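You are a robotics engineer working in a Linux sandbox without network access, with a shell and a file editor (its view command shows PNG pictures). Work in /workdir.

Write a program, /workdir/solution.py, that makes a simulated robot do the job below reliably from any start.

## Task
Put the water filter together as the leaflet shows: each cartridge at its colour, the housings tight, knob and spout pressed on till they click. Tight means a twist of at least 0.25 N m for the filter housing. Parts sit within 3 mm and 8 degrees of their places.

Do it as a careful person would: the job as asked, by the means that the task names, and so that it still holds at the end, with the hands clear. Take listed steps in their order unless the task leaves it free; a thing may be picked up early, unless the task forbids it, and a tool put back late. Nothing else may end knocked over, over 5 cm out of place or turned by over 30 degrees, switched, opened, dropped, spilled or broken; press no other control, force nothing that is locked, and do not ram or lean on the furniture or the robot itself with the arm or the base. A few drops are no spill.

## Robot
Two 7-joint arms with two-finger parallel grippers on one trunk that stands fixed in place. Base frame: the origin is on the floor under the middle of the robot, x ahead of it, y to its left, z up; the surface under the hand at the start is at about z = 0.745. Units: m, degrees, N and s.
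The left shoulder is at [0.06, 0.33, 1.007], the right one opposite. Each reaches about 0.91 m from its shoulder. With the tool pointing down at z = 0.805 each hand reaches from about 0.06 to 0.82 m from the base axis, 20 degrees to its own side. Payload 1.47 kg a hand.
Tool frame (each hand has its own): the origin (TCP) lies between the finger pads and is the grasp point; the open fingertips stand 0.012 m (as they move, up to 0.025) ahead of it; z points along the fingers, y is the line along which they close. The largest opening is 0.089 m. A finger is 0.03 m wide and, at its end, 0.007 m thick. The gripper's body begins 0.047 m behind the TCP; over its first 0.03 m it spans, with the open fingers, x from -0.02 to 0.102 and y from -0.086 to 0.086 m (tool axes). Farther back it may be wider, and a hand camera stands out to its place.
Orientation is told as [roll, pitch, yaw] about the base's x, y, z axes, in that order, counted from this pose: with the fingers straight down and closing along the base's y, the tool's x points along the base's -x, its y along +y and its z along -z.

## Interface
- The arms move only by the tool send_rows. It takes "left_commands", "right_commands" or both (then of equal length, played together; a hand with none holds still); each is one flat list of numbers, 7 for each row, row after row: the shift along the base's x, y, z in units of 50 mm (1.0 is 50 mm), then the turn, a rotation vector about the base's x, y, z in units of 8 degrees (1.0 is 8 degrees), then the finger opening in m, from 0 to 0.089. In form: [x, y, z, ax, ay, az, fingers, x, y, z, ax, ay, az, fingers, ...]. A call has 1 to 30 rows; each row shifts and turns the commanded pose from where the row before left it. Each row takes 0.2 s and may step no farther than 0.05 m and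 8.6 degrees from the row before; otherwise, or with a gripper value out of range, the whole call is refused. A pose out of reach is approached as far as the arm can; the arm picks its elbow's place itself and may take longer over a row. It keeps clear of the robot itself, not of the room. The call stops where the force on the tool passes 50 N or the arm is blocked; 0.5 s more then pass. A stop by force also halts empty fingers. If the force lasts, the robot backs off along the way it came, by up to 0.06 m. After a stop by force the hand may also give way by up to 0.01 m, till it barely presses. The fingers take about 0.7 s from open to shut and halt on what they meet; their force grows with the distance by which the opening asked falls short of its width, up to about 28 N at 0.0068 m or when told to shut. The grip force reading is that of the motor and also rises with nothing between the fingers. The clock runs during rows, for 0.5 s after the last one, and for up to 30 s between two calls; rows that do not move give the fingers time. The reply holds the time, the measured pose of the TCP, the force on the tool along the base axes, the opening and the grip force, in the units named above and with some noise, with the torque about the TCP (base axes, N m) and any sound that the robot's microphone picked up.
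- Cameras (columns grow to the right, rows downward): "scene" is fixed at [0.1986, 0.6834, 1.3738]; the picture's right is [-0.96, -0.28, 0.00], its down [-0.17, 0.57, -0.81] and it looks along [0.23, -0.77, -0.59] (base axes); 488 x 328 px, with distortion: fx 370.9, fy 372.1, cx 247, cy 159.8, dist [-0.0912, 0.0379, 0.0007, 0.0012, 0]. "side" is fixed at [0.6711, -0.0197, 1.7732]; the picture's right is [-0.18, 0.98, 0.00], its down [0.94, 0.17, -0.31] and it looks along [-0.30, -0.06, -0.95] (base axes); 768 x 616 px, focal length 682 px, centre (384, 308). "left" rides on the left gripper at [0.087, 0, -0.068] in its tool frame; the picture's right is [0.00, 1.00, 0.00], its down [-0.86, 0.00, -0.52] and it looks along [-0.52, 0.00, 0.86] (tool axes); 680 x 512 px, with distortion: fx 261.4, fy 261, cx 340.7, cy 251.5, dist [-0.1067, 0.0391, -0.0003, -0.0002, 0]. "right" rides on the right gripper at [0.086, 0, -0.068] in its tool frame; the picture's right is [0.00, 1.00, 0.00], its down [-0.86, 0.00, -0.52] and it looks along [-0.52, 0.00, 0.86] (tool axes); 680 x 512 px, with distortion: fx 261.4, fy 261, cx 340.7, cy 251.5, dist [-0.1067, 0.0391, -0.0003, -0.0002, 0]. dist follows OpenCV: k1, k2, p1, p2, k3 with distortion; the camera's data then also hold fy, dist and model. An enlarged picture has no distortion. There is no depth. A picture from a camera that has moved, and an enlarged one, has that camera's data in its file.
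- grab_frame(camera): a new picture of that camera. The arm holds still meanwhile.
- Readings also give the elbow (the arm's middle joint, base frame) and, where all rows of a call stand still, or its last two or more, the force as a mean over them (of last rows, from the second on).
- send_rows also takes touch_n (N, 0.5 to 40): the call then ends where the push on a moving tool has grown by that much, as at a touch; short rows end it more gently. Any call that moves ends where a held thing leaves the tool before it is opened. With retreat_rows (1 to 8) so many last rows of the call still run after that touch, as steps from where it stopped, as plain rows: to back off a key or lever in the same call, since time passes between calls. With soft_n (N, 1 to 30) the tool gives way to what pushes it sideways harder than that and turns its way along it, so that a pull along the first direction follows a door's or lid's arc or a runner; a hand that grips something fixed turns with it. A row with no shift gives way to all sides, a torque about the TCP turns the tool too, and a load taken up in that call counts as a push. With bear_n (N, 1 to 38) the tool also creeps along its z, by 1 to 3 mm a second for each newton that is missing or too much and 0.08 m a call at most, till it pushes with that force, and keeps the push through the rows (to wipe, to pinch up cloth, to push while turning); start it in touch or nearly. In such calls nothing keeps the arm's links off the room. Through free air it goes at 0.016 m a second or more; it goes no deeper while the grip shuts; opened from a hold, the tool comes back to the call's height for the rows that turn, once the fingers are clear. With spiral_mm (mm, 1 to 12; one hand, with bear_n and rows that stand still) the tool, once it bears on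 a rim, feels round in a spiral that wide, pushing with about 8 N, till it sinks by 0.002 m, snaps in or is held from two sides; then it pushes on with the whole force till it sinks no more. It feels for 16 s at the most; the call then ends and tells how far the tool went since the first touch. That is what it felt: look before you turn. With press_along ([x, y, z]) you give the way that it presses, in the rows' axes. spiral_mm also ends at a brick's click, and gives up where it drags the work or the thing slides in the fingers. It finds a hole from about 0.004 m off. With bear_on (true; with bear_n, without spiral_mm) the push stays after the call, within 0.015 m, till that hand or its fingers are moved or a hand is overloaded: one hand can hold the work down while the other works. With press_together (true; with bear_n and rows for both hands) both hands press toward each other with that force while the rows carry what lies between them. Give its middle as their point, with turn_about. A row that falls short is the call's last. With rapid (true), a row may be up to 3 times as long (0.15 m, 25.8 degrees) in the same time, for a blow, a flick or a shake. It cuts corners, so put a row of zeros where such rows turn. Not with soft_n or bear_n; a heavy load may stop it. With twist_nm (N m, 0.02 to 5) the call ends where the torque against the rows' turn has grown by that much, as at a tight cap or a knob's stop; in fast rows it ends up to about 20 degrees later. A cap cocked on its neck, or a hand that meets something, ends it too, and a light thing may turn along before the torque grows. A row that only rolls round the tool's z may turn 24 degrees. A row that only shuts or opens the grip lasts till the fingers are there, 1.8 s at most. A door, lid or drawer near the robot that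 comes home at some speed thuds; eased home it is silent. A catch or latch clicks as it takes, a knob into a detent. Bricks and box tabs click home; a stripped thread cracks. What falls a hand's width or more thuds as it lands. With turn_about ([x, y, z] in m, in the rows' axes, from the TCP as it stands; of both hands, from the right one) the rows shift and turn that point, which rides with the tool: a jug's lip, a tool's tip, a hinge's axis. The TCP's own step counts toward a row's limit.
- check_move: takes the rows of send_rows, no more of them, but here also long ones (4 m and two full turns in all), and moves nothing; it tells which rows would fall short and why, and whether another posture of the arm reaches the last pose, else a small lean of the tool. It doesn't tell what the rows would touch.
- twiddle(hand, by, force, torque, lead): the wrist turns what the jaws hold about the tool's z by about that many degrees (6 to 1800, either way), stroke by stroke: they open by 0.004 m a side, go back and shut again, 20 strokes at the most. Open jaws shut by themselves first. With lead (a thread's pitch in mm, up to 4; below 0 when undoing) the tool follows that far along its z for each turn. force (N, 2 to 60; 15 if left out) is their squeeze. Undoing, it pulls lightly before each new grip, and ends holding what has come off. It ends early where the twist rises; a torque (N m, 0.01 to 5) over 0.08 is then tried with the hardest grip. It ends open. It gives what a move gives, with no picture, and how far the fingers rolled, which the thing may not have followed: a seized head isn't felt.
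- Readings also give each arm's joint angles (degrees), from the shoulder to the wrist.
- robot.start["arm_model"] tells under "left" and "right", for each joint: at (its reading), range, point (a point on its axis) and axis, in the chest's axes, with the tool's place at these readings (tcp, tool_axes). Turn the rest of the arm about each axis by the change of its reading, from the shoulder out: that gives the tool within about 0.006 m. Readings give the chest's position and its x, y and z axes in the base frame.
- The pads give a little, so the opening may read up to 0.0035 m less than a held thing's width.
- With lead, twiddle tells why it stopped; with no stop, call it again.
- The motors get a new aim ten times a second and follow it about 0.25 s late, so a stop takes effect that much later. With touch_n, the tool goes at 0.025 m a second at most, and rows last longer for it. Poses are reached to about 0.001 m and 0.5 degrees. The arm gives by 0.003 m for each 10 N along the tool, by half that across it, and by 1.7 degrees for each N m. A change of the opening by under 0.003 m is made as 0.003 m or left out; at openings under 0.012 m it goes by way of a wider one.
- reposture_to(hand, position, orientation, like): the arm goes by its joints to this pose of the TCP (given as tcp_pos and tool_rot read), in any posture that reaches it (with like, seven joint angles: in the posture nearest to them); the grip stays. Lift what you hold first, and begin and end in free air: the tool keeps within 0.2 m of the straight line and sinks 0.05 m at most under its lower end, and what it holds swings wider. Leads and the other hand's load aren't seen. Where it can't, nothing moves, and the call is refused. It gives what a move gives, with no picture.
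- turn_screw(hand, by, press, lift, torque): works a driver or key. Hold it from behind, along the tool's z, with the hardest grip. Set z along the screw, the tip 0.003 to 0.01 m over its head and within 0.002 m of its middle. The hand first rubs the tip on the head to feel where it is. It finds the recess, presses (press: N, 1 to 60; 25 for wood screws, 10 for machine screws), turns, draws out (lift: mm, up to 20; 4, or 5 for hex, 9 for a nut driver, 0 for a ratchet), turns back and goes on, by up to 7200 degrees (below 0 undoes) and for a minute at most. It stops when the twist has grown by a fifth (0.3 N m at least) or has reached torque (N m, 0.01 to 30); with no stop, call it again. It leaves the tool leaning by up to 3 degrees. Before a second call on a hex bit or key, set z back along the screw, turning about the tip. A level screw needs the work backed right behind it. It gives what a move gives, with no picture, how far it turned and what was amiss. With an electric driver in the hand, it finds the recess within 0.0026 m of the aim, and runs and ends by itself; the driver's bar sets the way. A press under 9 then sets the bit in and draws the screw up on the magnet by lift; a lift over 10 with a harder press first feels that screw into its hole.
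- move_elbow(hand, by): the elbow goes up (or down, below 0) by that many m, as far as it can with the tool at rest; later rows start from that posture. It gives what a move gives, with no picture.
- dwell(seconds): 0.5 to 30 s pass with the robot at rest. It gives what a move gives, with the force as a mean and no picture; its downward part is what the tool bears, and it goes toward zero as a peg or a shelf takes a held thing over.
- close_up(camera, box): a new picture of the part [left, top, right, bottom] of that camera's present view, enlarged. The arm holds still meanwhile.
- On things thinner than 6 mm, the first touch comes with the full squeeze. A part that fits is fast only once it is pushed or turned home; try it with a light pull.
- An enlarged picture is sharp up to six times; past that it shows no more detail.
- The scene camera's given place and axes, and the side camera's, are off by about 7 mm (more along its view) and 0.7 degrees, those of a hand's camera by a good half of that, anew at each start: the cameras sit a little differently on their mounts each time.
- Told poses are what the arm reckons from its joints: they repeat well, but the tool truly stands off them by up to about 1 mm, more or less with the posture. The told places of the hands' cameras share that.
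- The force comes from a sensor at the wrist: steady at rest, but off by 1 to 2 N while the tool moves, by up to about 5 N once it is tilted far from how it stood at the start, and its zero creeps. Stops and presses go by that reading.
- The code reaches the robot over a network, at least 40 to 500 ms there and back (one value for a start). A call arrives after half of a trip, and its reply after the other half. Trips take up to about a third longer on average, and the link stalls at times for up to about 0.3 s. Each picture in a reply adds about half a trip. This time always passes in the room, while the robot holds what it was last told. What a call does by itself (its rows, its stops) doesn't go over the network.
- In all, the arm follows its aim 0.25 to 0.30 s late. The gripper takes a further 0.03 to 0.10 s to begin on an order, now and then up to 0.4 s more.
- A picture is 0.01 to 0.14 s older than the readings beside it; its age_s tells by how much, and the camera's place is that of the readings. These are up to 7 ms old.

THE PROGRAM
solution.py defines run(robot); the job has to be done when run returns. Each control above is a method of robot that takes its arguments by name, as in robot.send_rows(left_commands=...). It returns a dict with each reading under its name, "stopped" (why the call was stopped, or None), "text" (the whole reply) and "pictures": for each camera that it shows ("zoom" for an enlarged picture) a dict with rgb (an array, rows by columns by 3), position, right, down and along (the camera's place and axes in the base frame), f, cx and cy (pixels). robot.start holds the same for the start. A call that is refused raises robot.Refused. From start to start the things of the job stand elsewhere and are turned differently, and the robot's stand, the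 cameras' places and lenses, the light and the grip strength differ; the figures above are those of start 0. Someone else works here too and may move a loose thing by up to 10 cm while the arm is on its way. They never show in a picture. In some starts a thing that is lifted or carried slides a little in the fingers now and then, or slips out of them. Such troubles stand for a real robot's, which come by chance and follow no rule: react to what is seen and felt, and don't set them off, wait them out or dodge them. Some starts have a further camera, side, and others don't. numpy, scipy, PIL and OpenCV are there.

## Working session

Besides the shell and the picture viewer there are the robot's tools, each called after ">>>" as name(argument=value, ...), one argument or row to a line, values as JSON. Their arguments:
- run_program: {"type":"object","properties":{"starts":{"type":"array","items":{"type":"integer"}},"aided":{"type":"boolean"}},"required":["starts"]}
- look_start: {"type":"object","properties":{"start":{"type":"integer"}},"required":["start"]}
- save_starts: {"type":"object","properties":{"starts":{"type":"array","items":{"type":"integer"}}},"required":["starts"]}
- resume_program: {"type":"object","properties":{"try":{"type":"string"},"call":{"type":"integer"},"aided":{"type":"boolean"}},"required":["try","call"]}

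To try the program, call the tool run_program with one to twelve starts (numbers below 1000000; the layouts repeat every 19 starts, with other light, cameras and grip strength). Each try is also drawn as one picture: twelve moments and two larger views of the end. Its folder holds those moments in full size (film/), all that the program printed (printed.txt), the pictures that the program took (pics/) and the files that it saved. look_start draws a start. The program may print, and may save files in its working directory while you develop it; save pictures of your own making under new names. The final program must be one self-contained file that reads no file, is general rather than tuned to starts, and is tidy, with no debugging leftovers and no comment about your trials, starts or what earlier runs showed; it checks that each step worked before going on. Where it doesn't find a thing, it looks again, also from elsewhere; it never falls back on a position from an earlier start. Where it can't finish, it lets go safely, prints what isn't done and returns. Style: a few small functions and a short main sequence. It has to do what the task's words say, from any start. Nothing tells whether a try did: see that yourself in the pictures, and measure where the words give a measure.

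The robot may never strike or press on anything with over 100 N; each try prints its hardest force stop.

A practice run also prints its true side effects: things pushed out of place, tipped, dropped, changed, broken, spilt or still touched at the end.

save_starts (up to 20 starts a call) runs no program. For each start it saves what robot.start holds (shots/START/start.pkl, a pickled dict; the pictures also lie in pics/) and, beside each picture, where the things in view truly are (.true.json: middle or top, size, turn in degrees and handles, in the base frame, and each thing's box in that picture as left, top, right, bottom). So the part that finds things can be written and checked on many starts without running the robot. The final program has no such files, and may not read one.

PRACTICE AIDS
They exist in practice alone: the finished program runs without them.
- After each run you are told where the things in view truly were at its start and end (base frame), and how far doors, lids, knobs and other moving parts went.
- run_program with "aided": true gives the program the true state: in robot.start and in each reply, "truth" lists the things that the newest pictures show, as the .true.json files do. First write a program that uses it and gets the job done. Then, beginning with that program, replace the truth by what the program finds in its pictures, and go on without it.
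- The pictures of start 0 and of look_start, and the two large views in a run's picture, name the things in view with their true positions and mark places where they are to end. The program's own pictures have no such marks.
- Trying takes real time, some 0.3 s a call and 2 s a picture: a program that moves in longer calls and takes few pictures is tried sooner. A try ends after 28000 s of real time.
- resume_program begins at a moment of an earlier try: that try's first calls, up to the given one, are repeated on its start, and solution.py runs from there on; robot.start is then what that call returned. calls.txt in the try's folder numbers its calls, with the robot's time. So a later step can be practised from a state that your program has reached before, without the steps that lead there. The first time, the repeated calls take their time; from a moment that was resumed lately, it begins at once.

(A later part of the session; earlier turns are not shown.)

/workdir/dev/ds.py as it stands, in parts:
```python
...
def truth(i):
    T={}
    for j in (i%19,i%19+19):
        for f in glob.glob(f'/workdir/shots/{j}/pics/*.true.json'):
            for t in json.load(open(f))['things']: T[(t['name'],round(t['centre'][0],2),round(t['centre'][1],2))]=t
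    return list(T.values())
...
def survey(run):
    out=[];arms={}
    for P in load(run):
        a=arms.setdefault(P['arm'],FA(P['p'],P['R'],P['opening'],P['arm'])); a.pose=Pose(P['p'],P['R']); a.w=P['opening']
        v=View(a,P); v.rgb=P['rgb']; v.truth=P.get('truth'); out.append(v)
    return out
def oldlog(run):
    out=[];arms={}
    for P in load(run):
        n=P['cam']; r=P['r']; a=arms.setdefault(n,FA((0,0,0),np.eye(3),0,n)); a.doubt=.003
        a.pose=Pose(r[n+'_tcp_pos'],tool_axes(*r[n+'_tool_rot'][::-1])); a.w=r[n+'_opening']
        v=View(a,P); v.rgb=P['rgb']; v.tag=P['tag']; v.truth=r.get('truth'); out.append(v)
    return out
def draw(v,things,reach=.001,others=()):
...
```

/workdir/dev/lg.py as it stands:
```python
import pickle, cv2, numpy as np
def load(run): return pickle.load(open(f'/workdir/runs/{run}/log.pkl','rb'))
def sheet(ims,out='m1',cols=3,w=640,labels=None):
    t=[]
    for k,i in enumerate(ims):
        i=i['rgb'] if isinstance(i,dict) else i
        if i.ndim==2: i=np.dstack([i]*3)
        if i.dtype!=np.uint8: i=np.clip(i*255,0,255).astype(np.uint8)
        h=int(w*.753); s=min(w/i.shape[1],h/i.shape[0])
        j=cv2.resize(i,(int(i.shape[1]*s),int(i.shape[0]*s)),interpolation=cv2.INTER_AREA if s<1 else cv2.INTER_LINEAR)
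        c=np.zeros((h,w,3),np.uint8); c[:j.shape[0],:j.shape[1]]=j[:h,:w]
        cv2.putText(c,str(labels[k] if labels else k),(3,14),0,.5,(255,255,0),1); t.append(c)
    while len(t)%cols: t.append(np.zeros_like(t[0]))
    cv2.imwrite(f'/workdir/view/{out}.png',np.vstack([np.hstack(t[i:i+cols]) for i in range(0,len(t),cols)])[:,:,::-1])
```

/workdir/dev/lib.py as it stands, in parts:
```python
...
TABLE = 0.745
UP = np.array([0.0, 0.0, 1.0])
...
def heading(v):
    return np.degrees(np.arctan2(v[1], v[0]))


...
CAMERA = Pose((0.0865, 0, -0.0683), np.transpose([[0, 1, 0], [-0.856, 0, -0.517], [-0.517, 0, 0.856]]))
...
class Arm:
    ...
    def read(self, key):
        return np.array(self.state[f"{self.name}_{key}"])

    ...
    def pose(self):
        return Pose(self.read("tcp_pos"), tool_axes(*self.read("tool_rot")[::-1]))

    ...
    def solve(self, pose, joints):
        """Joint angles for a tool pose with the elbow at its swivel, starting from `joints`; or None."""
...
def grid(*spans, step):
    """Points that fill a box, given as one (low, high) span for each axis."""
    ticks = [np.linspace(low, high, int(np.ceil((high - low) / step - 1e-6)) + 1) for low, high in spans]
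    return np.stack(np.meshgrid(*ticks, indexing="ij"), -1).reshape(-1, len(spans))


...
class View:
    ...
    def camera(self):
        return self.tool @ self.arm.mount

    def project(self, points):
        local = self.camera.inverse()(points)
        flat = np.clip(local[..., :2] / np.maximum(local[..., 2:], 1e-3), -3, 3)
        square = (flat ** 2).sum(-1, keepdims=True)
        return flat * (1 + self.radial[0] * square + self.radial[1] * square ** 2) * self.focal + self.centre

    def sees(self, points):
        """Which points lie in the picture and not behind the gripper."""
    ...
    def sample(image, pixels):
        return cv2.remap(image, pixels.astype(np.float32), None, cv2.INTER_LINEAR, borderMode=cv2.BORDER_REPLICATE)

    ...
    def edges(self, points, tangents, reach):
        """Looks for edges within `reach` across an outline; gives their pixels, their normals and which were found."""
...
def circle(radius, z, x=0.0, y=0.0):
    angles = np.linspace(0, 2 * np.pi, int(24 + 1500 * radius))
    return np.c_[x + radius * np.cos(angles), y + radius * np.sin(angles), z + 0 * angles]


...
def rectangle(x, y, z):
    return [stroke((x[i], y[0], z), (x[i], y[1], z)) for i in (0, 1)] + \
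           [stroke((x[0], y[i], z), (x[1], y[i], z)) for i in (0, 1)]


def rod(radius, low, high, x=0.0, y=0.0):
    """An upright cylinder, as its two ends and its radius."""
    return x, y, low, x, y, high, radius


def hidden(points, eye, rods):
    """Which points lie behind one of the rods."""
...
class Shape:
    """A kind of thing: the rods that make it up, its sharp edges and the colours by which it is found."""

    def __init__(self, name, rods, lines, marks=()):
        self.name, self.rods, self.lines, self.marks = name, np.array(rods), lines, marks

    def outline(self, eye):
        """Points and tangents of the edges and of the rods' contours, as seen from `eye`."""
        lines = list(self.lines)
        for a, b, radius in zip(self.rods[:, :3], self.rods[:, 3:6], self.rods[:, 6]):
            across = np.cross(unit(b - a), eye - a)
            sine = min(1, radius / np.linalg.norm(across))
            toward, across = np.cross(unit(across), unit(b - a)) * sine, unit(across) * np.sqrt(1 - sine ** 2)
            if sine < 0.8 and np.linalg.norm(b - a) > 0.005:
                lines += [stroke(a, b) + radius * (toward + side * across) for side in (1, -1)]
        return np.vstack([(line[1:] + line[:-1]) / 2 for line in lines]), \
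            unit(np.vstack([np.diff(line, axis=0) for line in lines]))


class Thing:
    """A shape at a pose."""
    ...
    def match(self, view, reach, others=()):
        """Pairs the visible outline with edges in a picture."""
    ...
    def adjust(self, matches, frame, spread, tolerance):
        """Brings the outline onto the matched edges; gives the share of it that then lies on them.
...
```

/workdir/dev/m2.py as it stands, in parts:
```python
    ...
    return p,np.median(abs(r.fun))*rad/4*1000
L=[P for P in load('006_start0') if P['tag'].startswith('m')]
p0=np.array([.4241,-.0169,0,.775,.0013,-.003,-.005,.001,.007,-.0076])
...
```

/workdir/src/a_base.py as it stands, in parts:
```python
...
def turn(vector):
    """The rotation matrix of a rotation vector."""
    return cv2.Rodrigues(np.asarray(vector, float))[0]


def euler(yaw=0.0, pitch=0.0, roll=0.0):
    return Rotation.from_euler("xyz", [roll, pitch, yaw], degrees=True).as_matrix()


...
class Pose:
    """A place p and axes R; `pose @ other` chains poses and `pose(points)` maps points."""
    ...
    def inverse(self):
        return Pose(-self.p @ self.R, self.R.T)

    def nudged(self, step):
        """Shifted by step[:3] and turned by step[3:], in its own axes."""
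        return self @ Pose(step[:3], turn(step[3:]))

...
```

```bash
cd /workdir/dev && cat > dims.py <<'E'
from ds import *
def fitdims(build,d,views,poses,spread,mount=0,reaches=(.003,.002,.001,.0007,.0007,.0005),ds=.002,fixed=()):
    """poses: one Pose (shared)"""
    d=dict(d); keys=[k for k in d if k not in fixed]; pose=poses; arm=views[0].arm
    sp=np.r_[spread,np.array([.004]*3+[.008]*3)*mount,[ds]*len(keys)]; free=np.eye(len(sp))[sp>0]*sp
    for reach in reaches:
        t=Thing(build(**d),pose); M=[]; m0=arm.mount
        for v in views:
            eye=pose.inverse()(v.camera.p); P,T=t.shape.outline(eye); seen=v.sees(pose(P))&~hidden(pose(P),v.camera.p,t.rods)
            if seen.sum()>8: M.append((v,eye,seen)+v.edges(pose(P[seen]),T[seen]@pose.R.T,reach))
        def res(s):
            s=s@free; arm.mount=m0.nudged(s[6:12]); q=Pose(pose.p+s[:3],turn(s[3:6])@pose.R); sh=build(**dict(d,**{k:d[k]+x for k,x in zip(keys,s[12:])}))
            return np.concatenate([((v.project(q(sh.outline(e)[0][seen]))-px)*n).sum(1)[f] for v,e,seen,px,n,f in M])/(reach/4)
        r0=res(np.zeros(len(free))); J=np.transpose([(res(1e-7*e)-r0)/1e-7 for e in np.eye(len(free))]); s=np.zeros(len(free))
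        for _ in range(10):
            r=r0+J@s; W=.2*J.T/(1+r*r); s-=np.linalg.solve(W@J+np.eye(len(s)),W@r+s)
        s=s@free; arm.mount=m0.nudged(s[6:12]); pose=Pose(pose.p+s[:3],turn(s[3:6])@pose.R); d.update({k:d[k]+x for k,x in zip(keys,s[12:])})
    print({k:round(float(x)*1000,2) for k,x in d.items()},pose.p.round(4),Rotation.from_matrix(pose.R).as_euler('xyz',degrees=True).round(2),'med',round(np.median(abs(r))*reach/4*1000,3),'inl',np.mean(abs(r)<2).round(2))
    return Thing(build(**d),pose)
def man(lx,lw,lh,rs,hs,hb,rb,kx,ky,kr,kh,sx,sy,sr,sh,x0,x1,y0,y1,ez,ly):
    rods=[r for y in(.085,0,-.085) for r in(rod(rb,0,hb,0,y),rod(rs,hb,hs,0,y))]+[rod(kr,0,kh,kx,ky),rod(sr,0,sh,sx,sy)]
    lines=[l for y in(.085,0,-.085) for l in rectangle((lx-lh,lx+lh),(y+ly-lw,y+ly+lw),0)+[circle(rs,hs,0,y),circle(rb,hb,0,y)]]+[circle(kr,kh,kx,ky),circle(sr,sh,sx,sy)]+rectangle((x0,x1),(y0,y1),ez)
    return Shape('m',rods,lines)
if __name__=='__main__':
    V=oldlog('006_start0'); a=V[0].arm
    a.mount=Pose(CAMERA.p+CAMERA.R@np.array([.0013,-.003,-.005]),CAMERA.R@turn(-np.array([.001,.007,-.0076])))
    d=dict(lx=-.037,lw=.0251,lh=.0071,rs=.006,hs=.0283,hb=.0118,rb=.0195,kx=-.026,ky=-.163,kr=.0039,kh=.011,sx=.024,sy=-.163,sr=.005,sh=.015,x0=-.05,x1=.05,y0=-.195,y1=.125,ez=-.002,ly=0)
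    W=[v for v in V if v.tag!='grip']
    t=fitdims(man,d,W,Pose((.4245,-.016,.775)),[.003,.003,0,0,0,.01],1,(.004,.004,.003,.002,.001,.0007,.0005),fixed=['ly'])
    print(a.mount.p,Rotation.from_matrix(CAMERA.R.T@a.mount.R).as_rotvec()); pickle.dump((a.mount.p,a.mount.R),open('mount0L.pkl','wb'))
    sheet([draw(V[i],[t]) for i in(0,1,4,5,13,23)],cols=3,w=520)
E
python3 dims.py
```

```text
{'lx': -36.95, 'lw': 24.98, 'lh': 6.97, 'rs': 5.96, 'hs': 28.1, 'hb': 11.63, 'rb': 19.48, 'kx': -26.03, 'ky': -163.13, 'kr': 3.91, 'kh': 10.23, 'sx': 24.06, 'sy': -163.14, 'sr': 4.93, 'sh': 14.02, 'x0': -49.72, 'x1': 49.82, 'y0': -195.22, 'y1': 124.97, 'ez': -4.12, 'ly': 0.0} [ 0.4249 -0.0151  0.775 ] [0.   0.   0.21] med 0.16 inl 0.66
[ 0.0923276   0.00061521 -0.07100185] [-0.00273266 -0.00106453 -0.00268042]
```

View /workdir/view/m1.png

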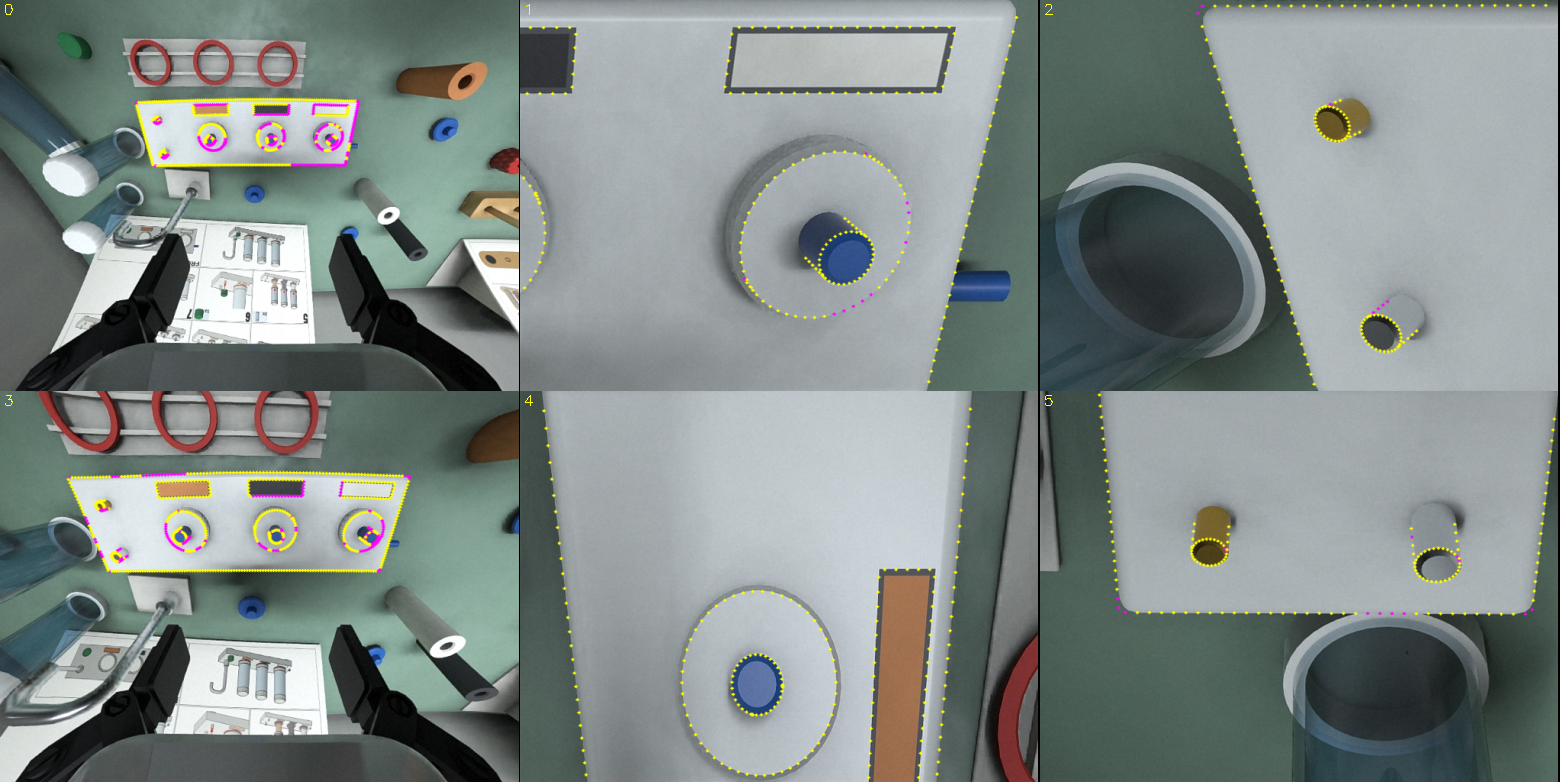

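```bash
cd /workdir/dev && cat > dims2.py <<'E'
from dims import *
mp=Pose(*pickle.load(open('mount0L.pkl','rb')))
def L(r):
    V=oldlog(r); print(r,{v.arm.name for v in V})
    for v in V: v.arm.mount=mp
    return V
b,c,d=L('007_start0'),L('008_start0'),L('009_start0')
def tr(v,n,near=None): return [t for t in v.truth if n in t['name']]
out=[]
xy=[.002,.002,0,0,0,0]
def cart(r,h,rc,rb,hb): return Shape('c',[rod(r,0,h)],[circle(r,h),circle(r,0),circle(rc,h),circle(rb,hb)])
t=fitdims(cart,dict(r=.017,h=.095,rc=.008,rb=.0065,hb=.0935),[b[15]],Pose((.528,.166,.745)),xy,fixed=['h','hb']); out.append(draw(b[15],[t]))
def stop(r,z0,z1,r2,z2,rk,zk): return Shape('c',[rod(r,z0,z1),rod(rk,z1,zk)],[circle(r,z0),circle(r,z1),circle(r2,z2),circle(rk,zk)])
print(tr(b[19],'stopper'),b[19].tool.p)
st=min(tr(b[19],'stopper'),key=lambda t:np.linalg.norm(t['centre']-b[19].tool.p))
t=fitdims(stop,dict(r=.019,z0=.006,z1=.010,r2=.0172,z2=.012,rk=.007,zk=.024),[b[19]],Pose(st['centre'][:2]+[.745]),xy,ds=.001); out.append(draw(b[19],[t]))
def hous(rc,hc,rb,rp,z0,z1,rt,ri): return Shape('c',[rod(rc,0,hc),rod(rb,hc,z0),rod(rp,z0,z1)],[circle(rc,0),circle(rc,hc),circle(rp,z0),circle(rp,z1),circle(rt,.14),circle(ri,hc)])
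t=fitdims(hous,dict(rc=.027,hc=.012,rb=.0235,rp=.0245,z0=.122,z1=.138,rt=.023,ri=.021),[c[16]]+d[12:16],Pose((.441,-.25,.745)),xy); out+= [draw(v,[t]) for v in (c[16],)]
def knob(r,z1,r2): return Shape('c',[rod(r,0,z1)],[circle(r,0),circle(r,z1),circle(r2,.02)])
t=fitdims(knob,dict(r=.013,z1=.0175,r2=.011),[d[8]],Pose((.307,-.28,.745)),xy); out.append(draw(d[8],[t]))
def ring(ro,ri,z0,z1): return Shape('c',[rod(.001,0,.001)],[circle(ro,z0),circle(ro,z1),circle(ri,z0),circle(ri,z1)])
t=fitdims(ring,dict(ro=.0275,ri=.0215,z0=.000,z1=.004),[c[0]],Pose((.332,-.007,.756)),xy,fixed=['z0','z1']); out.append(draw(c[0],[t]))
def spout(rc,hc,r,h,R,drop):
    a=np.linspace(0,np.pi,9); P=np.r_[[[0,0,hc]],np.c_[R-R*np.cos(a),0*a,h+R*np.sin(a)],[[2*R,0,h-drop]]]
    return Shape('s',[rod(rc,0,hc)]+[(*p,*q,r) for p,q in zip(P,P[1:])],[circle(rc,0),circle(rc,hc),circle(r,h-drop,2*R)])
t=fitdims(spout,dict(rc=.0105,hc=.022,r=.006,h=.122,R=.030,drop=.012),d[12:16],Pose((.522,-.148,.755),euler(-94,1.5)),[.003,.003,0,.03,.03,.05],reaches=(.004,.004,.003,.003,.002,.001,.001),ds=.004); out+=[draw(v,[t]) for v in d[12:16]]
sheet(out,cols=3,w=520)
E
python3 dims2.py
```

```text
007_start0 {'left'}
008_start0 {'right', 'left'}
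009_start0 {'right', 'left'}
{'r': 16.95, 'h': 95.0, 'rc': 5.75, 'rb': 6.5, 'hb': 93.5} [0.528  0.1659 0.745 ] [0. 0. 0.] med 0.023 inl 0.88
[{'name': 'cartridge stopper', 'centre': [0.542, -0.041, 0.757], 'size': [0.038, 0.038, 0.025], 'yaw': 111.0, 'tilt': 0, 'foot_top_z': [0.745, 0.77]}, {'name': 'cartridge stopper', 'centre': [0.647, 0.167, 0.757], 'size': [0.038, 0.038, 0.025], 'yaw': 6.0, 'tilt': 0, 'foot_top_z': [0.745, 0.77]}, {'name': 'cartridge stopper', 'centre': [0.417, 0.276, 0.757], 'size': [0.038, 0.038, 0.025], 'yaw': 171.0, 'tilt': 0, 'foot_top_z': [0.745, 0.77]}] [0.4173 0.2752 0.8505]
{'r': 19.29, 'z0': 7.07, 'z1': 9.57, 'r2': 17.09, 'z2': 12.2, 'rk': 7.05, 'zk': 23.14} [0.4171 0.2764 0.745 ] [0. 0. 0.] med 0.023 inl 0.92
{'rc': 27.56, 'hc': 11.85, 'rb': 25.03, 'rp': 25.14, 'z0': 124.63, 'z1': 137.75, 'rt': 25.04, 'ri': 21.0} [ 0.44   -0.2507  0.745 ] [0. 0. 0.] med 0.187 inl 0.57
{'r': 12.65, 'z1': 17.8, 'r2': 10.0} [ 0.3053 -0.281   0.745 ] [0. 0. 0.] med 0.122 inl 0.67
{'ro': 26.89, 'ri': 20.85, 'z0': 0.0, 'z1': 4.0} [ 0.3318 -0.0076  0.756 ] [0. 0. 0.] med 0.167 inl 0.67Traceback (most recent call last):
  File "/workdir/dev/dims2.py", line 26, in <module>
    t=fitdims(spout,dict(rc=.0105,hc=.022,r=.006,h=.122,R=.030,drop=.012),d[12:16],Pose((.522,-.148,.755),euler(-94,1.5)),[.003,.003,0,.03,.03,.05],reaches=(.004,.004,.003,.003,.002,.001,.001),ds=.004); out+=[draw(v,[t]) for v in d[12:16]]
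  File "/workdir/dev/dims.py", line 14, in fitdims
    r0=res(np.zeros(len(free))); J=np.transpose([(res(1e-7*e)-r0)/1e-7 for e in np.eye(len(free))]); s=np.zeros(len(free))
                                                  ~~~^^^^^^^^
  File "/workdir/dev/dims.py", line 13, in res
    return np.concatenate([((v.project(q(sh.outline(e)[0][seen]))-px)*n).sum(1)[f] for v,e,seen,px,n,f in M])/(reach/4)
                                         ~~~~~~~~~~~~~~~~^^^^^^
IndexError: boolean index did not match indexed array along axis 0; size of axis is 266 but size of corresponding boolean axis is 264
```

View /workdir/view/m1.png

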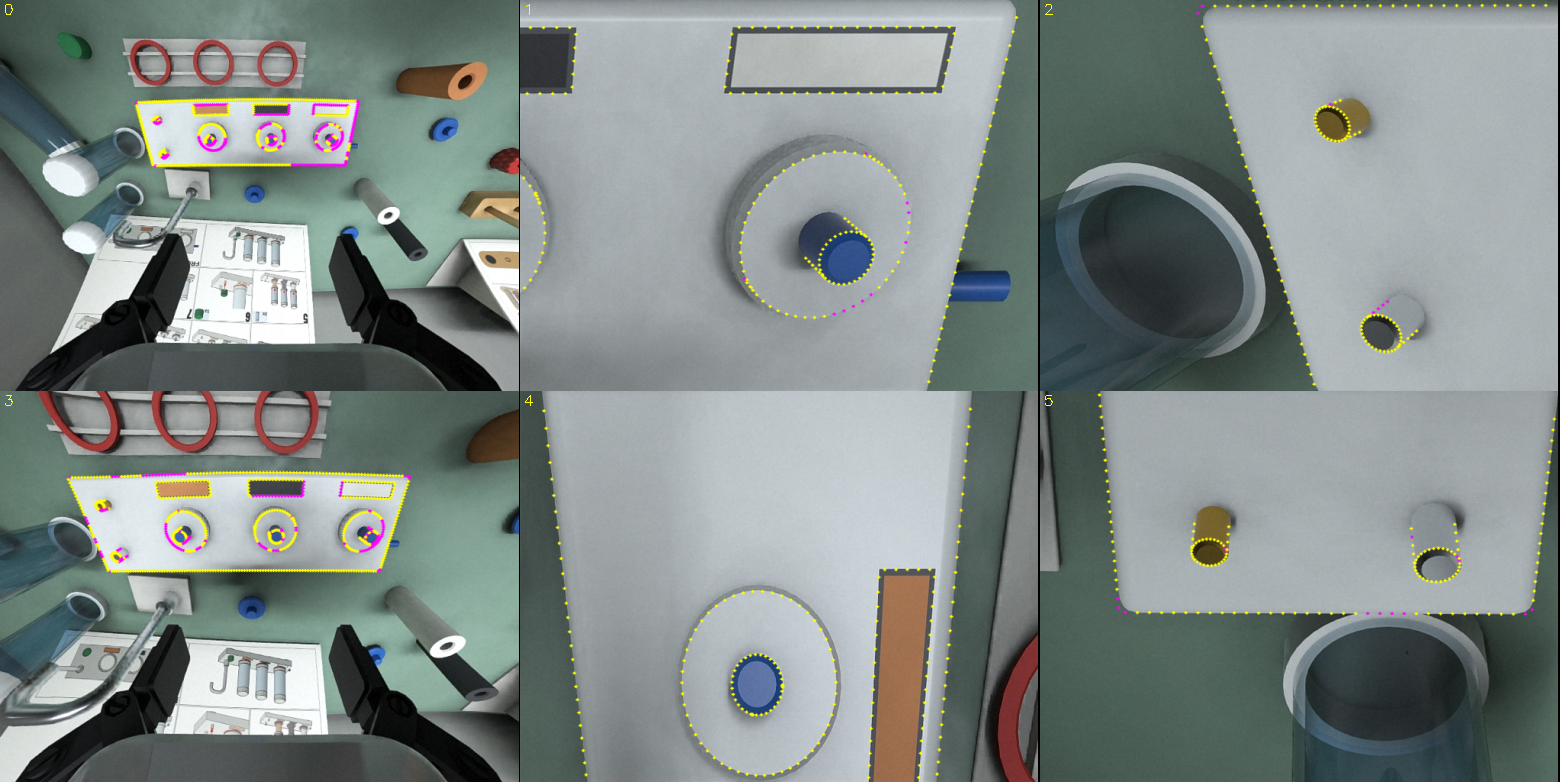

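```bash
cd /workdir/dev && python3 - <<'E'
s=open('dims2.py').read()
s=s.replace("""    for v in V: v.arm.mount=mp
""","""    for v in V: v.arm.mount=mp if v.arm.name=='left' else CAMERA
""").replace("def tr(","""R=[v for v in c+d if v.arm.name=='right']
for v in R: v.arm=R[0].arm
D=dict(lx=-.037,lw=.025,lh=.007,rs=.006,hs=.0282,hb=.0117,rb=.0195,kx=-.026,ky=-.163,kr=.004,kh=.0102,sx=.024,sy=-.163,sr=.005,sh=.014,x0=-.05,x1=.05,y0=-.1953,y1=.125,ez=-.004,ly=0)
fitdims(man,D,d[12:16]+[c[16]],Pose((.4249,-.0151,.775),euler(.2)),[.0003,.0003,0,0,0,.001],1,(.008,.006,.004,.003,.002,.001,.0007),fixed=D); print(R[0].arm.mount.p)
def tr(""").replace("drop=.012)","drop=.0125)").replace("rb=.0065,hb=.0935","rb=.0058,hb=.093").replace("rc=.008,","rc=.0075,").replace("[b[15]],Pose((.528,.166,.745)),xy,","[b[15]],Pose((.528,.166,.745)),xy,reaches=(.0007,)*4,")
open('dims2.py','w').write(s)
E
python3 dims2.py 2>&1 | grep -v "'name'"
```

```text
007_start0 {'left'}
008_start0 {'right', 'left'}
009_start0 {'right', 'left'}
{'lx': -37.0, 'lw': 25.0, 'lh': 7.0, 'rs': 6.0, 'hs': 28.2, 'hb': 11.7, 'rb': 19.5, 'kx': -26.0, 'ky': -163.0, 'kr': 4.0, 'kh': 10.2, 'sx': 24.0, 'sy': -163.0, 'sr': 5.0, 'sh': 14.0, 'x0': -50.0, 'x1': 50.0, 'y0': -195.3, 'y1': 125.0, 'ez': -4.0, 'ly': 0.0} [ 0.4241 -0.016   0.775 ] [0.   0.   0.07] med 0.139 inl 0.84
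[ 0.08418664 -0.00413747 -0.06319611]
{'r': 16.96, 'h': 95.0, 'rc': 7.86, 'rb': 5.8, 'hb': 93.0} [0.528  0.1659 0.745 ] [0. 0. 0.] med 0.017 inl 0.95
{'r': 19.29, 'z0': 7.07, 'z1': 9.57, 'r2': 17.09, 'z2': 12.2, 'rk': 7.05, 'zk': 23.14} [0.4171 0.2764 0.745 ] [0. 0. 0.] med 0.023 inl 0.92
{'rc': 27.41, 'hc': 11.78, 'rb': 24.62, 'rp': 24.88, 'z0': 124.95, 'z1': 138.76, 'rt': 24.53, 'ri': 21.0} [ 0.4411 -0.2519  0.745 ] [0. 0. 0.] med 0.121 inl 0.73
{'r': 13.19, 'z1': 17.94, 'r2': 11.15} [ 0.3068 -0.2805  0.745 ] [0. 0. 0.] med 0.04 inl 0.96
{'ro': 26.89, 'ri': 20.85, 'z0': 0.0, 'z1': 4.0} [ 0.3318 -0.0076  0.756 ] [0. 0. 0.] med 0.167 inl 0.67
{'rc': 10.79, 'hc': 25.29, 'r': 5.88, 'h': 124.63, 'R': 30.12, 'drop': 6.67} [ 0.5228 -0.1486  0.755 ] [  0.11   2.06 -94.6 ] med 0.191 inl 0.84
```

View /workdir/view/m1.png

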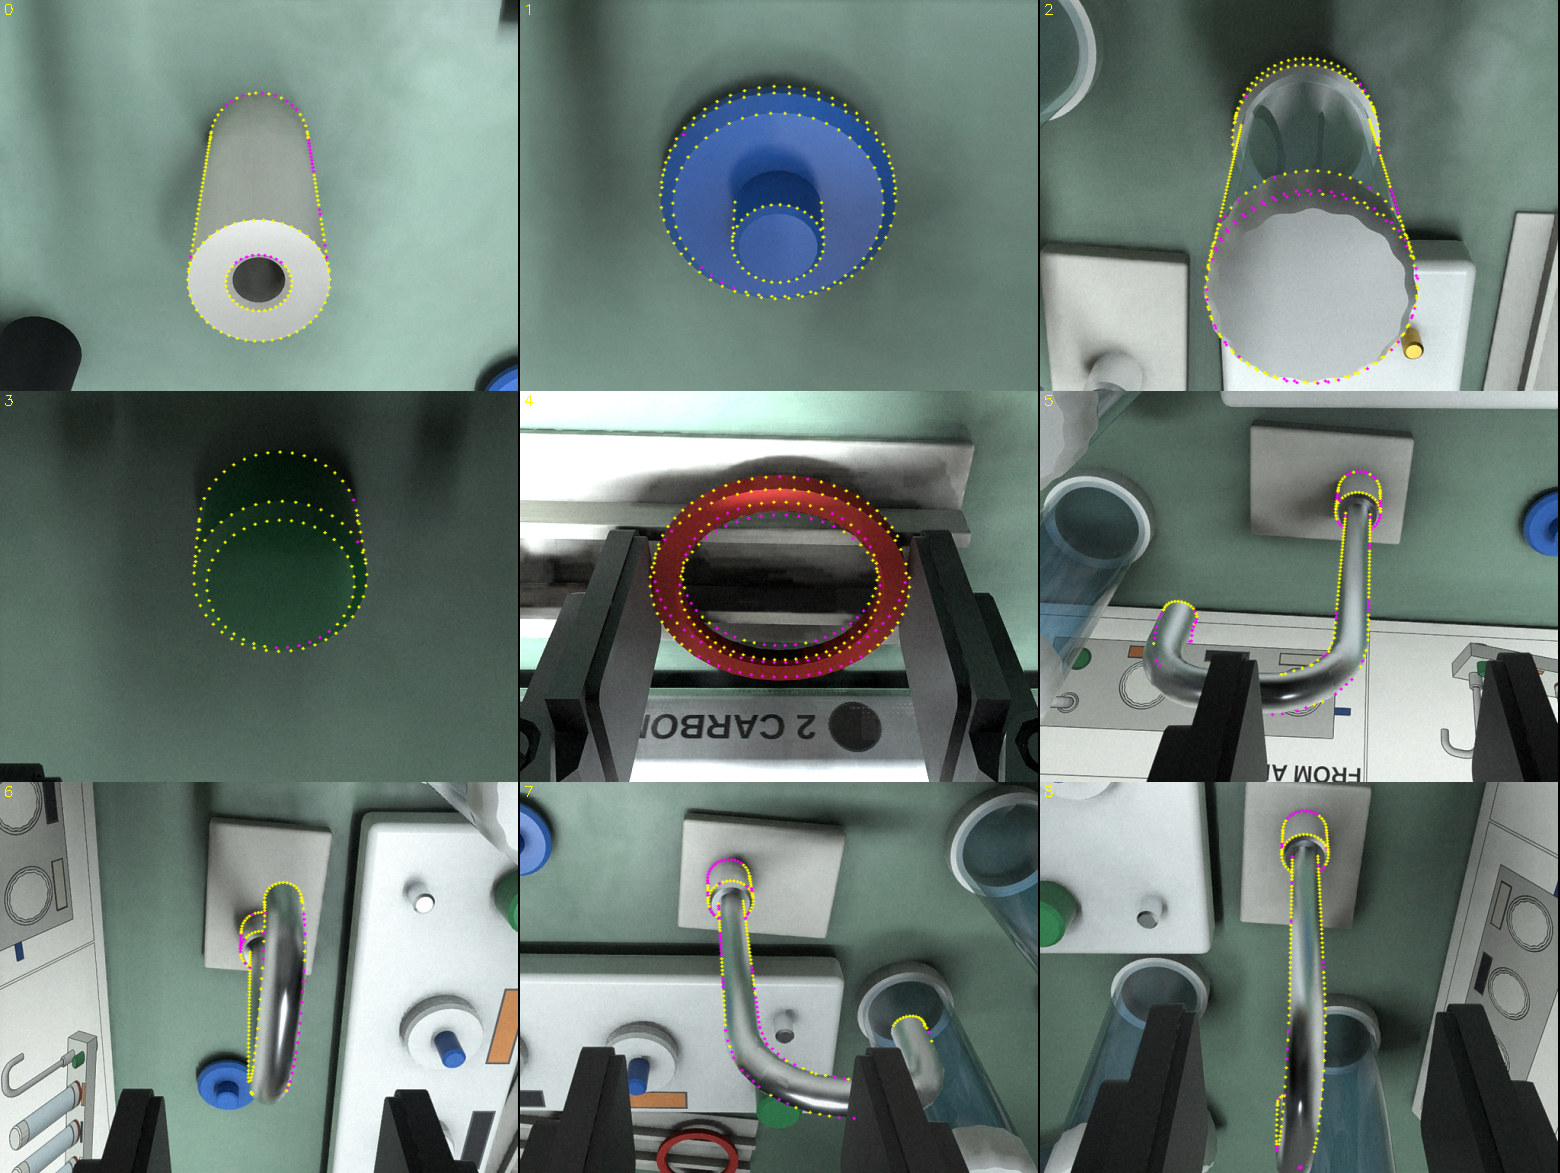

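```bash
cd /workdir && python3 - <<'E'
s=open('src/d_shape.py').read()
s=s.replace('''    """A kind of thing: the rods that make it up, its sharp edges and the colours by which it is found."""

    def __init__(self, name, rods, lines, marks=()):
        self.name, self.rods, self.lines, self.marks = name, np.array(rods), lines, marks
''','''    """A kind of thing: the rods that make it up, its sharp edges and the ways in which it may rest."""

    def __init__(self, name, rods, lines, rests=()):
        self.name, self.rods, self.lines, self.rests = name, np.array(rods), lines, rests
''')
s+='''
    def fit(self, views, frame, spread, reach=0.003, others=()):
        """Matches and adjusts from coarse to fine."""
        fine = max(0.0007, 2 * np.linalg.norm(views[0].camera.p - self.pose.p) / views[0].focal[0])
        for reach in np.geomspace(max(reach, fine), fine, 4):
            support = self.adjust([self.match(view, reach, others) for view in views], frame, spread, reach / 4)
        return support


'''
open('src/d_shape.py','w').write(s)
E
cat > src/e_parts.py <<'E'
# ---------------------------------------------------------------- the parts
# A mark is (colours, weight, points at one height): where these colours show, or with weight -1 do not.
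# A rest is (the shape's pose among its marks, the yaws to try, the marks).

def disc(z, outer, inner=0.0):
    points = grid((-outer, outer), (-outer, outer), (z, z), step=0.001)
    return points[np.abs(np.hypot(points[:, 0], points[:, 1]) - (outer + inner) / 2) <= (outer - inner) / 2]


def blob(colours, z, radius, hole=0.0):
    return [(colours, 1, disc(z, radius, hole)), (colours, -1, disc(z, radius + 0.006, radius))]


def patch(colours, z, x, y, rim=0.006):
    points = grid((x[0] - rim, x[1] + rim), (y[0] - rim, y[1] + rim), (z, z), step=0.0015)
    inside = np.all((points[:, :2] >= (x[0], y[0])) & (points[:, :2] <= (x[1], y[1])), 1)
    return [(colours, 1, points[inside]), (colours, -1, points[~inside])]


def upright(z, *marks, yaws=(0,)):
    return Pose((0, 0, z)), yaws, [(colours, weight, points + z * UP) for colours, weight, points in marks]


def lying(length, radius, *marks):
    return Pose((-length / 2, 0, TABLE + radius), euler(pitch=90)), range(0, 360, 6), \\
        [(colours, weight, points + (TABLE + radius) * UP) for colours, weight, points in marks]


def cartridge(name, colours):
    return Shape(name, [rod(0.017, 0, 0.095)], [circle(0.017, 0), circle(0.017, 0.095), circle(0.0079, 0.095)],
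                 [upright(TABLE, *blob(colours, 0.095, 0.017, 0.008), *blob(colours, 0.05, 0.017),
                          *blob(colours, 0.01, 0.017), ("black grey brown", 1, disc(0.094, 0.005)))])


PALE = "white grey"
BOSSES, KNOB_PIN, SPOUT_PIN = ((0, 0.085), (0, 0), (0, -0.085)), (-0.026, -0.163), (0.024, -0.163)
POSTS = [(0.0195, 0, 0.0117, *boss) for boss in BOSSES] + [(0.006, 0.0117, 0.0282, *boss) for boss in BOSSES] + \\
        [(0.004, 0, 0.0102, *KNOB_PIN), (0.005, 0, 0.014, *SPOUT_PIN)]
MANIFOLD = Shape(
    "manifold", [rod(*post) for post in POSTS],
    [circle(radius, top, x, y) for radius, _, top, x, y in POSTS] +
    [line for _, y in BOSSES for line in rectangle((-0.044, -0.030), (y - 0.025, y + 0.025), 0)],
    [upright(TABLE + 0.030, *patch("white", 0, (-0.05, 0.05), (-0.195, 0.125)),
             ("blue", 1, np.vstack([disc(0.024, 0.006) + (*boss, 0) for boss in BOSSES])), yaws=range(0, 360, 3))])
RING = Shape("ring", [rod(0.0275, 0, 0.004)], [circle(0.0275, 0), circle(0.0275, 0.004), circle(0.0215, 0.004)],
             [upright(TABLE + 0.011, *blob("red", 0.002, 0.0275, 0.0215), ("red", -1, disc(0.002, 0.018)))])
CARTRIDGES = {"white": cartridge("sediment cartridge", PALE), "black": cartridge("carbon cartridge", "black"),
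              "orange": cartridge("ceramic cartridge", "orange")}
STOPPER = Shape("stopper", [rod(0.0192, 0.007, 0.0097), rod(0.007, 0.0097, 0.0233)],
                [circle(0.0192, 0.007), circle(0.0192, 0.0097), circle(0.017, 0.0123), circle(0.007, 0.0233)],
                [upright(TABLE, *blob("blue", 0.01, 0.019))])
HOUSING = Shape("housing", [rod(0.027, 0, 0.012), rod(0.024, 0.012, 0.122), rod(0.0245, 0.122, 0.139)],
                [circle(0.027, 0), circle(0.027, 0.012), circle(0.0245, 0.122), circle(0.0245, 0.139)],
                [upright(TABLE, *blob(PALE, 0.138, 0.0245), *blob("glass", 0.085, 0.024), *blob("glass", 0.05, 0.024)),
                 lying(0.14, 0.026, *patch("glass", 0, (-0.056, 0.05), (-0.023, 0.023)),
                       (PALE, 0.3, grid((0.053, 0.069), (-0.02, 0.02), (0.012, 0.012), step=0.002)),
                       (PALE, 0.3, grid((-0.069, -0.059), (-0.02, 0.02), (0.012, 0.012), step=0.002)))])
KNOB = Shape("knob", [rod(0.013, 0, 0.018)], [circle(0.013, 0), circle(0.013, 0.018), circle(0.011, 0.02)],
             [upright(TABLE, *blob("green", 0.012, 0.013))])
PIPE = [(0, 0, 0.025)] + [(0.03 - 0.03 * np.cos(a), 0, 0.124 + 0.03 * np.sin(a)) for a in np.linspace(0, np.pi, 9)] + \\
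       [(0.06, 0, 0.117)]
SPOUT = Shape("spout", [rod(0.0106, 0, 0.025)] + [(*a, *b, 0.006) for a, b in zip(PIPE, PIPE[1:])],
              [circle(0.0106, 0.025), circle(0.006, 0.117, 0.06)],
              [upright(TABLE + 0.010, *patch(PALE, 0, (-0.026, 0.054), (-0.03, 0.03)),
                       *[("table", -0.12, disc(z, 0.003) + (x, 0, 0)) for x, _, z in PIPE[1::2]], yaws=range(0, 360, 4))])


def scan(views, shape, centre, half, step, count=1):
    """The best matches of a shape's colour marks within `half` of `centre`, as (score, thing), best first."""
    found = []
    for rest, yaws, marks in shape.rests:
        rim = int(max(np.hypot(*points[:, :2].T).max() for _, _, points in marks) / step) + 2
        xs, ys = (centre[i] + step * np.arange(-int(half[i] / step) - rim, int(half[i] / step) + rim + 1) for i in (0, 1))
        planes = [plane(views, colours, xs, ys, points[0, 2]) for colours, _, points in marks]
        bins = (np.arange(-rim, rim + 2) - 0.5) * step
        scores = np.array([sum(
            cv2.filter2D(picture, -1, np.histogram2d(*(points @ euler(yaw).T)[:, :2].T, bins)[0] * weight / len(points))
            for picture, (_, weight, points) in zip(planes, marks))[rim:-rim, rim:-rim] for yaw in yaws])
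        best = scores.max(0) / sum(max(0, weight) for _, weight, _ in marks)
        for _ in range(count):
            i, j = np.unravel_index(best.argmax(), best.shape)
            pose = Pose((xs[i + rim], ys[j + rim], 0), euler(yaws[scores[:, i, j].argmax()])) @ rest
            found.append((best[i, j], Thing(shape, pose)))
            cv2.circle(best, (j, i), int(0.03 / step), -1, -1)
    return sorted(found, key=lambda pair: -pair[0])


def plane(views, colours, xs, ys, z):
    """A map of how much these colours show at a level plane, as a mean over the views."""
    points = np.dstack(np.meshgrid(xs, ys, z, indexing="ij"))
    seen = [view.sees(points) for view in views]
    shares = [view.sample(sum(view.shares[name] for name in colours.split()), view.project(points)) for view in views]
    return np.float32(np.sum(np.multiply(seen, shares), 0) / np.maximum(np.sum(seen, 0), 1))


E
cat src/*.py > dev/lib.py
cd dev && cat > t_det.py <<'E'
from ds import *
import sys,time
SH={'seal ring':(RING,3),'sediment cartridge':(CARTRIDGES['white'],1),'carbon cartridge':(CARTRIDGES['black'],1),'ceramic cartridge':(CARTRIDGES['orange'],1),'cartridge stopper':(STOPPER,3),'filter housing':(HOUSING,3),'tap knob':(KNOB,1),'swan spout':(SPOUT,1),'manifold':(MANIFOLD,1)}
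def mid(t): return t.pose([.028 if t.shape is SPOUT else 0,0,t.shape.rods[:,5].max()/2])
if __name__=='__main__':
  for run in sys.argv[1:]:
    V=survey(run); T=truth(int(run.split('start')[1])); o=run+':'
    for n,(sh,c) in SH.items():
        t0=time.time(); F=scan(V,sh,(.57,0),(.3,.52),.003,c+2); o+=f'\n  {n[:8]} {time.time()-t0:.1f}s'
        for s,t in F[:c+2]:
            d=min([np.linalg.norm(mid(t)-x['centre']) for x in T if x['name']==n]+[1])
            o+=f' {s:.2f}'+(f'[{d*1000:.0f}]' if d<.02 else f'({t.pose.p[0]:.2f},{t.pose.p[1]:.2f})')+(f'y{heading(t.pose.R[:,0]):.0f}' if sh in(SPOUT,MANIFOLD) else '')
    print(o)
E
python3 t_det.py 011_start2 011_start10 011_start16 011_start5
```

```text
Traceback (most recent call last):
  File "/workdir/dev/t_det.py", line 1, in <module>
    from ds import *
  File "/workdir/dev/ds.py", line 1, in <module>
    from lib import *
  File "/workdir/dev/lib.py", line 393
    return Pose((-length / 2, 0, TABLE + radius), euler(pitch=90)), range(0, 360, 6), \\
                                                                                       ^
SyntaxError: unexpected character after line continuation character
```

```bash
cd /workdir && sed -i 's/\\\\$/\\/' src/e_parts.py && cat src/*.py > dev/lib.py && cd dev && python3 t_det.py 011_start2 011_start10 011_start16 011_start5
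```

```text
011_start2:
  seal rin 0.5s 0.54[1] 0.50[2] 0.45[0] 0.06(0.39,0.19) 0.06(0.41,0.11)
  sediment 0.3s 0.47[0] 0.40(0.63,-0.38) 0.35(0.57,0.34)
  carbon c 0.3s 0.45[5] 0.40(0.36,0.43) 0.38(0.59,0.31)
  ceramic  0.3s 0.33[0] 0.30(0.58,0.32) 0.25(0.44,0.50)
  cartridg 0.1s 0.69[4] 0.67[2] 0.67[1] 0.03(0.60,0.22) 0.03(0.61,0.00)
  filter h 1.4s 0.68[6] 0.68[3] 0.64[4] 0.44(0.62,-0.37) 0.43(0.74,-0.39)
  tap knob 0.1s 0.61[2] 0.05(0.84,-0.11) 0.05(0.84,-0.14)
  swan spo 3.1s 0.52[5]y-52 0.38(0.76,0.03)y132 0.33(0.47,0.09)y-88
  manifold 1.9s 0.51(0.58,0.09)y0 0.39(0.58,0.00)y180 0.30(0.58,0.17)y0
011_start10:
  seal rin 0.5s 0.61[4] 0.41[3] 0.33[4] 0.09(0.37,-0.02) 0.08(0.34,-0.10)
  sediment 0.3s 0.43(0.27,0.07) 0.42(0.27,-0.13) 0.41(0.27,0.13)
  carbon c 0.3s 0.51[7] 0.32(0.42,0.36) 0.31(0.36,0.44)
  ceramic  0.3s 0.27(0.36,0.41) 0.27(0.36,0.44) 0.27[2]
  cartridg 0.1s 0.64[4] 0.60[3] 0.54[0] 0.04(0.49,-0.14) 0.03(0.44,0.10)
  filter h 1.4s 0.66[5] 0.59[4] 0.54[3] 0.47(0.51,-0.38) 0.39(0.50,-0.04)
  tap knob 0.1s 0.45[5] 0.14(0.78,-0.08) 0.14(0.79,0.13)
  swan spo 2.9s 0.42(0.74,0.48)y0 0.40(0.77,0.48)y180 0.39[5]y-92
  manifold 1.9s 0.47(0.48,-0.02)y0 0.37(0.48,-0.10)y180 0.33(0.47,0.07)y6
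011_start16:
  seal rin 0.5s 0.48[3] 0.38[4] 0.36[4] 0.06(0.40,0.05) 0.06(0.48,-0.08)
  sediment 0.3s 0.37(0.35,-0.43) 0.35(0.31,0.44) 0.35(0.64,0.20)
  carbon c 0.3s 0.43[3] 0.35(0.35,0.42) 0.35(0.35,0.38)
  ceramic  0.3s 0.29[2] 0.26(0.43,0.38) 0.25(0.82,0.41)
  cartridg 0.1s 0.66[3] 0.62[4] 0.61[3] 0.04(0.60,0.06) 0.03(0.60,-0.10)
  filter h 1.7s 0.65[9] 0.62[8] 0.60[9] 0.45(0.49,-0.29) 0.40(0.57,-0.24)
  tap knob 0.1s 0.55[2] 0.07(0.85,-0.25) 0.01(0.84,-0.00)
  swan spo 3.8s 0.45[4]y-60 0.40(0.84,0.45)y-80 0.39(0.85,0.42)y100
  manifold 2.5s 0.45(0.58,-0.06)y0 0.36(0.58,-0.15)y180 0.27(0.57,0.02)y0
011_start5:
  seal rin 0.6s 0.55[5] 0.40[6] 0.19[4] 0.08(0.35,0.00) 0.06(0.31,0.08)
  sediment 0.3s 0.45(0.27,-0.07) 0.41(0.27,0.12) 0.41(0.27,0.07)
  carbon c 0.3s 0.43[4] 0.35(0.27,-0.29) 0.33(0.28,-0.42)
  ceramic  0.3s 0.33[2] 0.29(0.36,0.36) 0.25(0.42,0.32)
  cartridg 0.1s 0.72[7] 0.52[6] 0.32[6] 0.05(0.49,0.07) 0.04(0.49,-0.20)
  filter h 1.7s 0.60[8] 0.52[4] 0.39(0.47,-0.10) 0.39(0.50,-0.13) 0.38(0.50,-0.07)
  tap knob 0.1s 0.56[2] 0.18(0.83,-0.07) 0.11(0.84,-0.26)
  swan spo 3.9s 0.54[4]y-100 0.45(0.63,-0.19)y80 0.38(0.27,0.00)y100
  manifold 2.5s 0.53(0.48,-0.07)y0 0.41(0.48,-0.15)y180 0.34(0.48,0.02)y0
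```

```bash
cd /workdir/dev && cat > t_cls.py <<'E'
from ds import *
import sys
C=dict(table=(60,120,60),white=(255,255,255),grey=(130,130,130),black=(0,0,0),red=(255,0,0),orange=(255,130,0),tan=(220,200,100),brown=(100,50,20),blue=(0,0,255),green=(0,255,0),glass=(0,200,220))
def cls(v): return np.clip(sum(v.shares[k][...,None]*np.array(C[k]) for k in v.shares),0,255).astype(np.uint8)
if __name__=='__main__':
    a=survey('011_start10'); b=survey('011_start5')
    sheet([cls(a[0]),cls(a[3]),cls(b[1]),b[1].rgb],cols=2,w=680)
E
python3 t_cls.py
```

```text
(no output)
```

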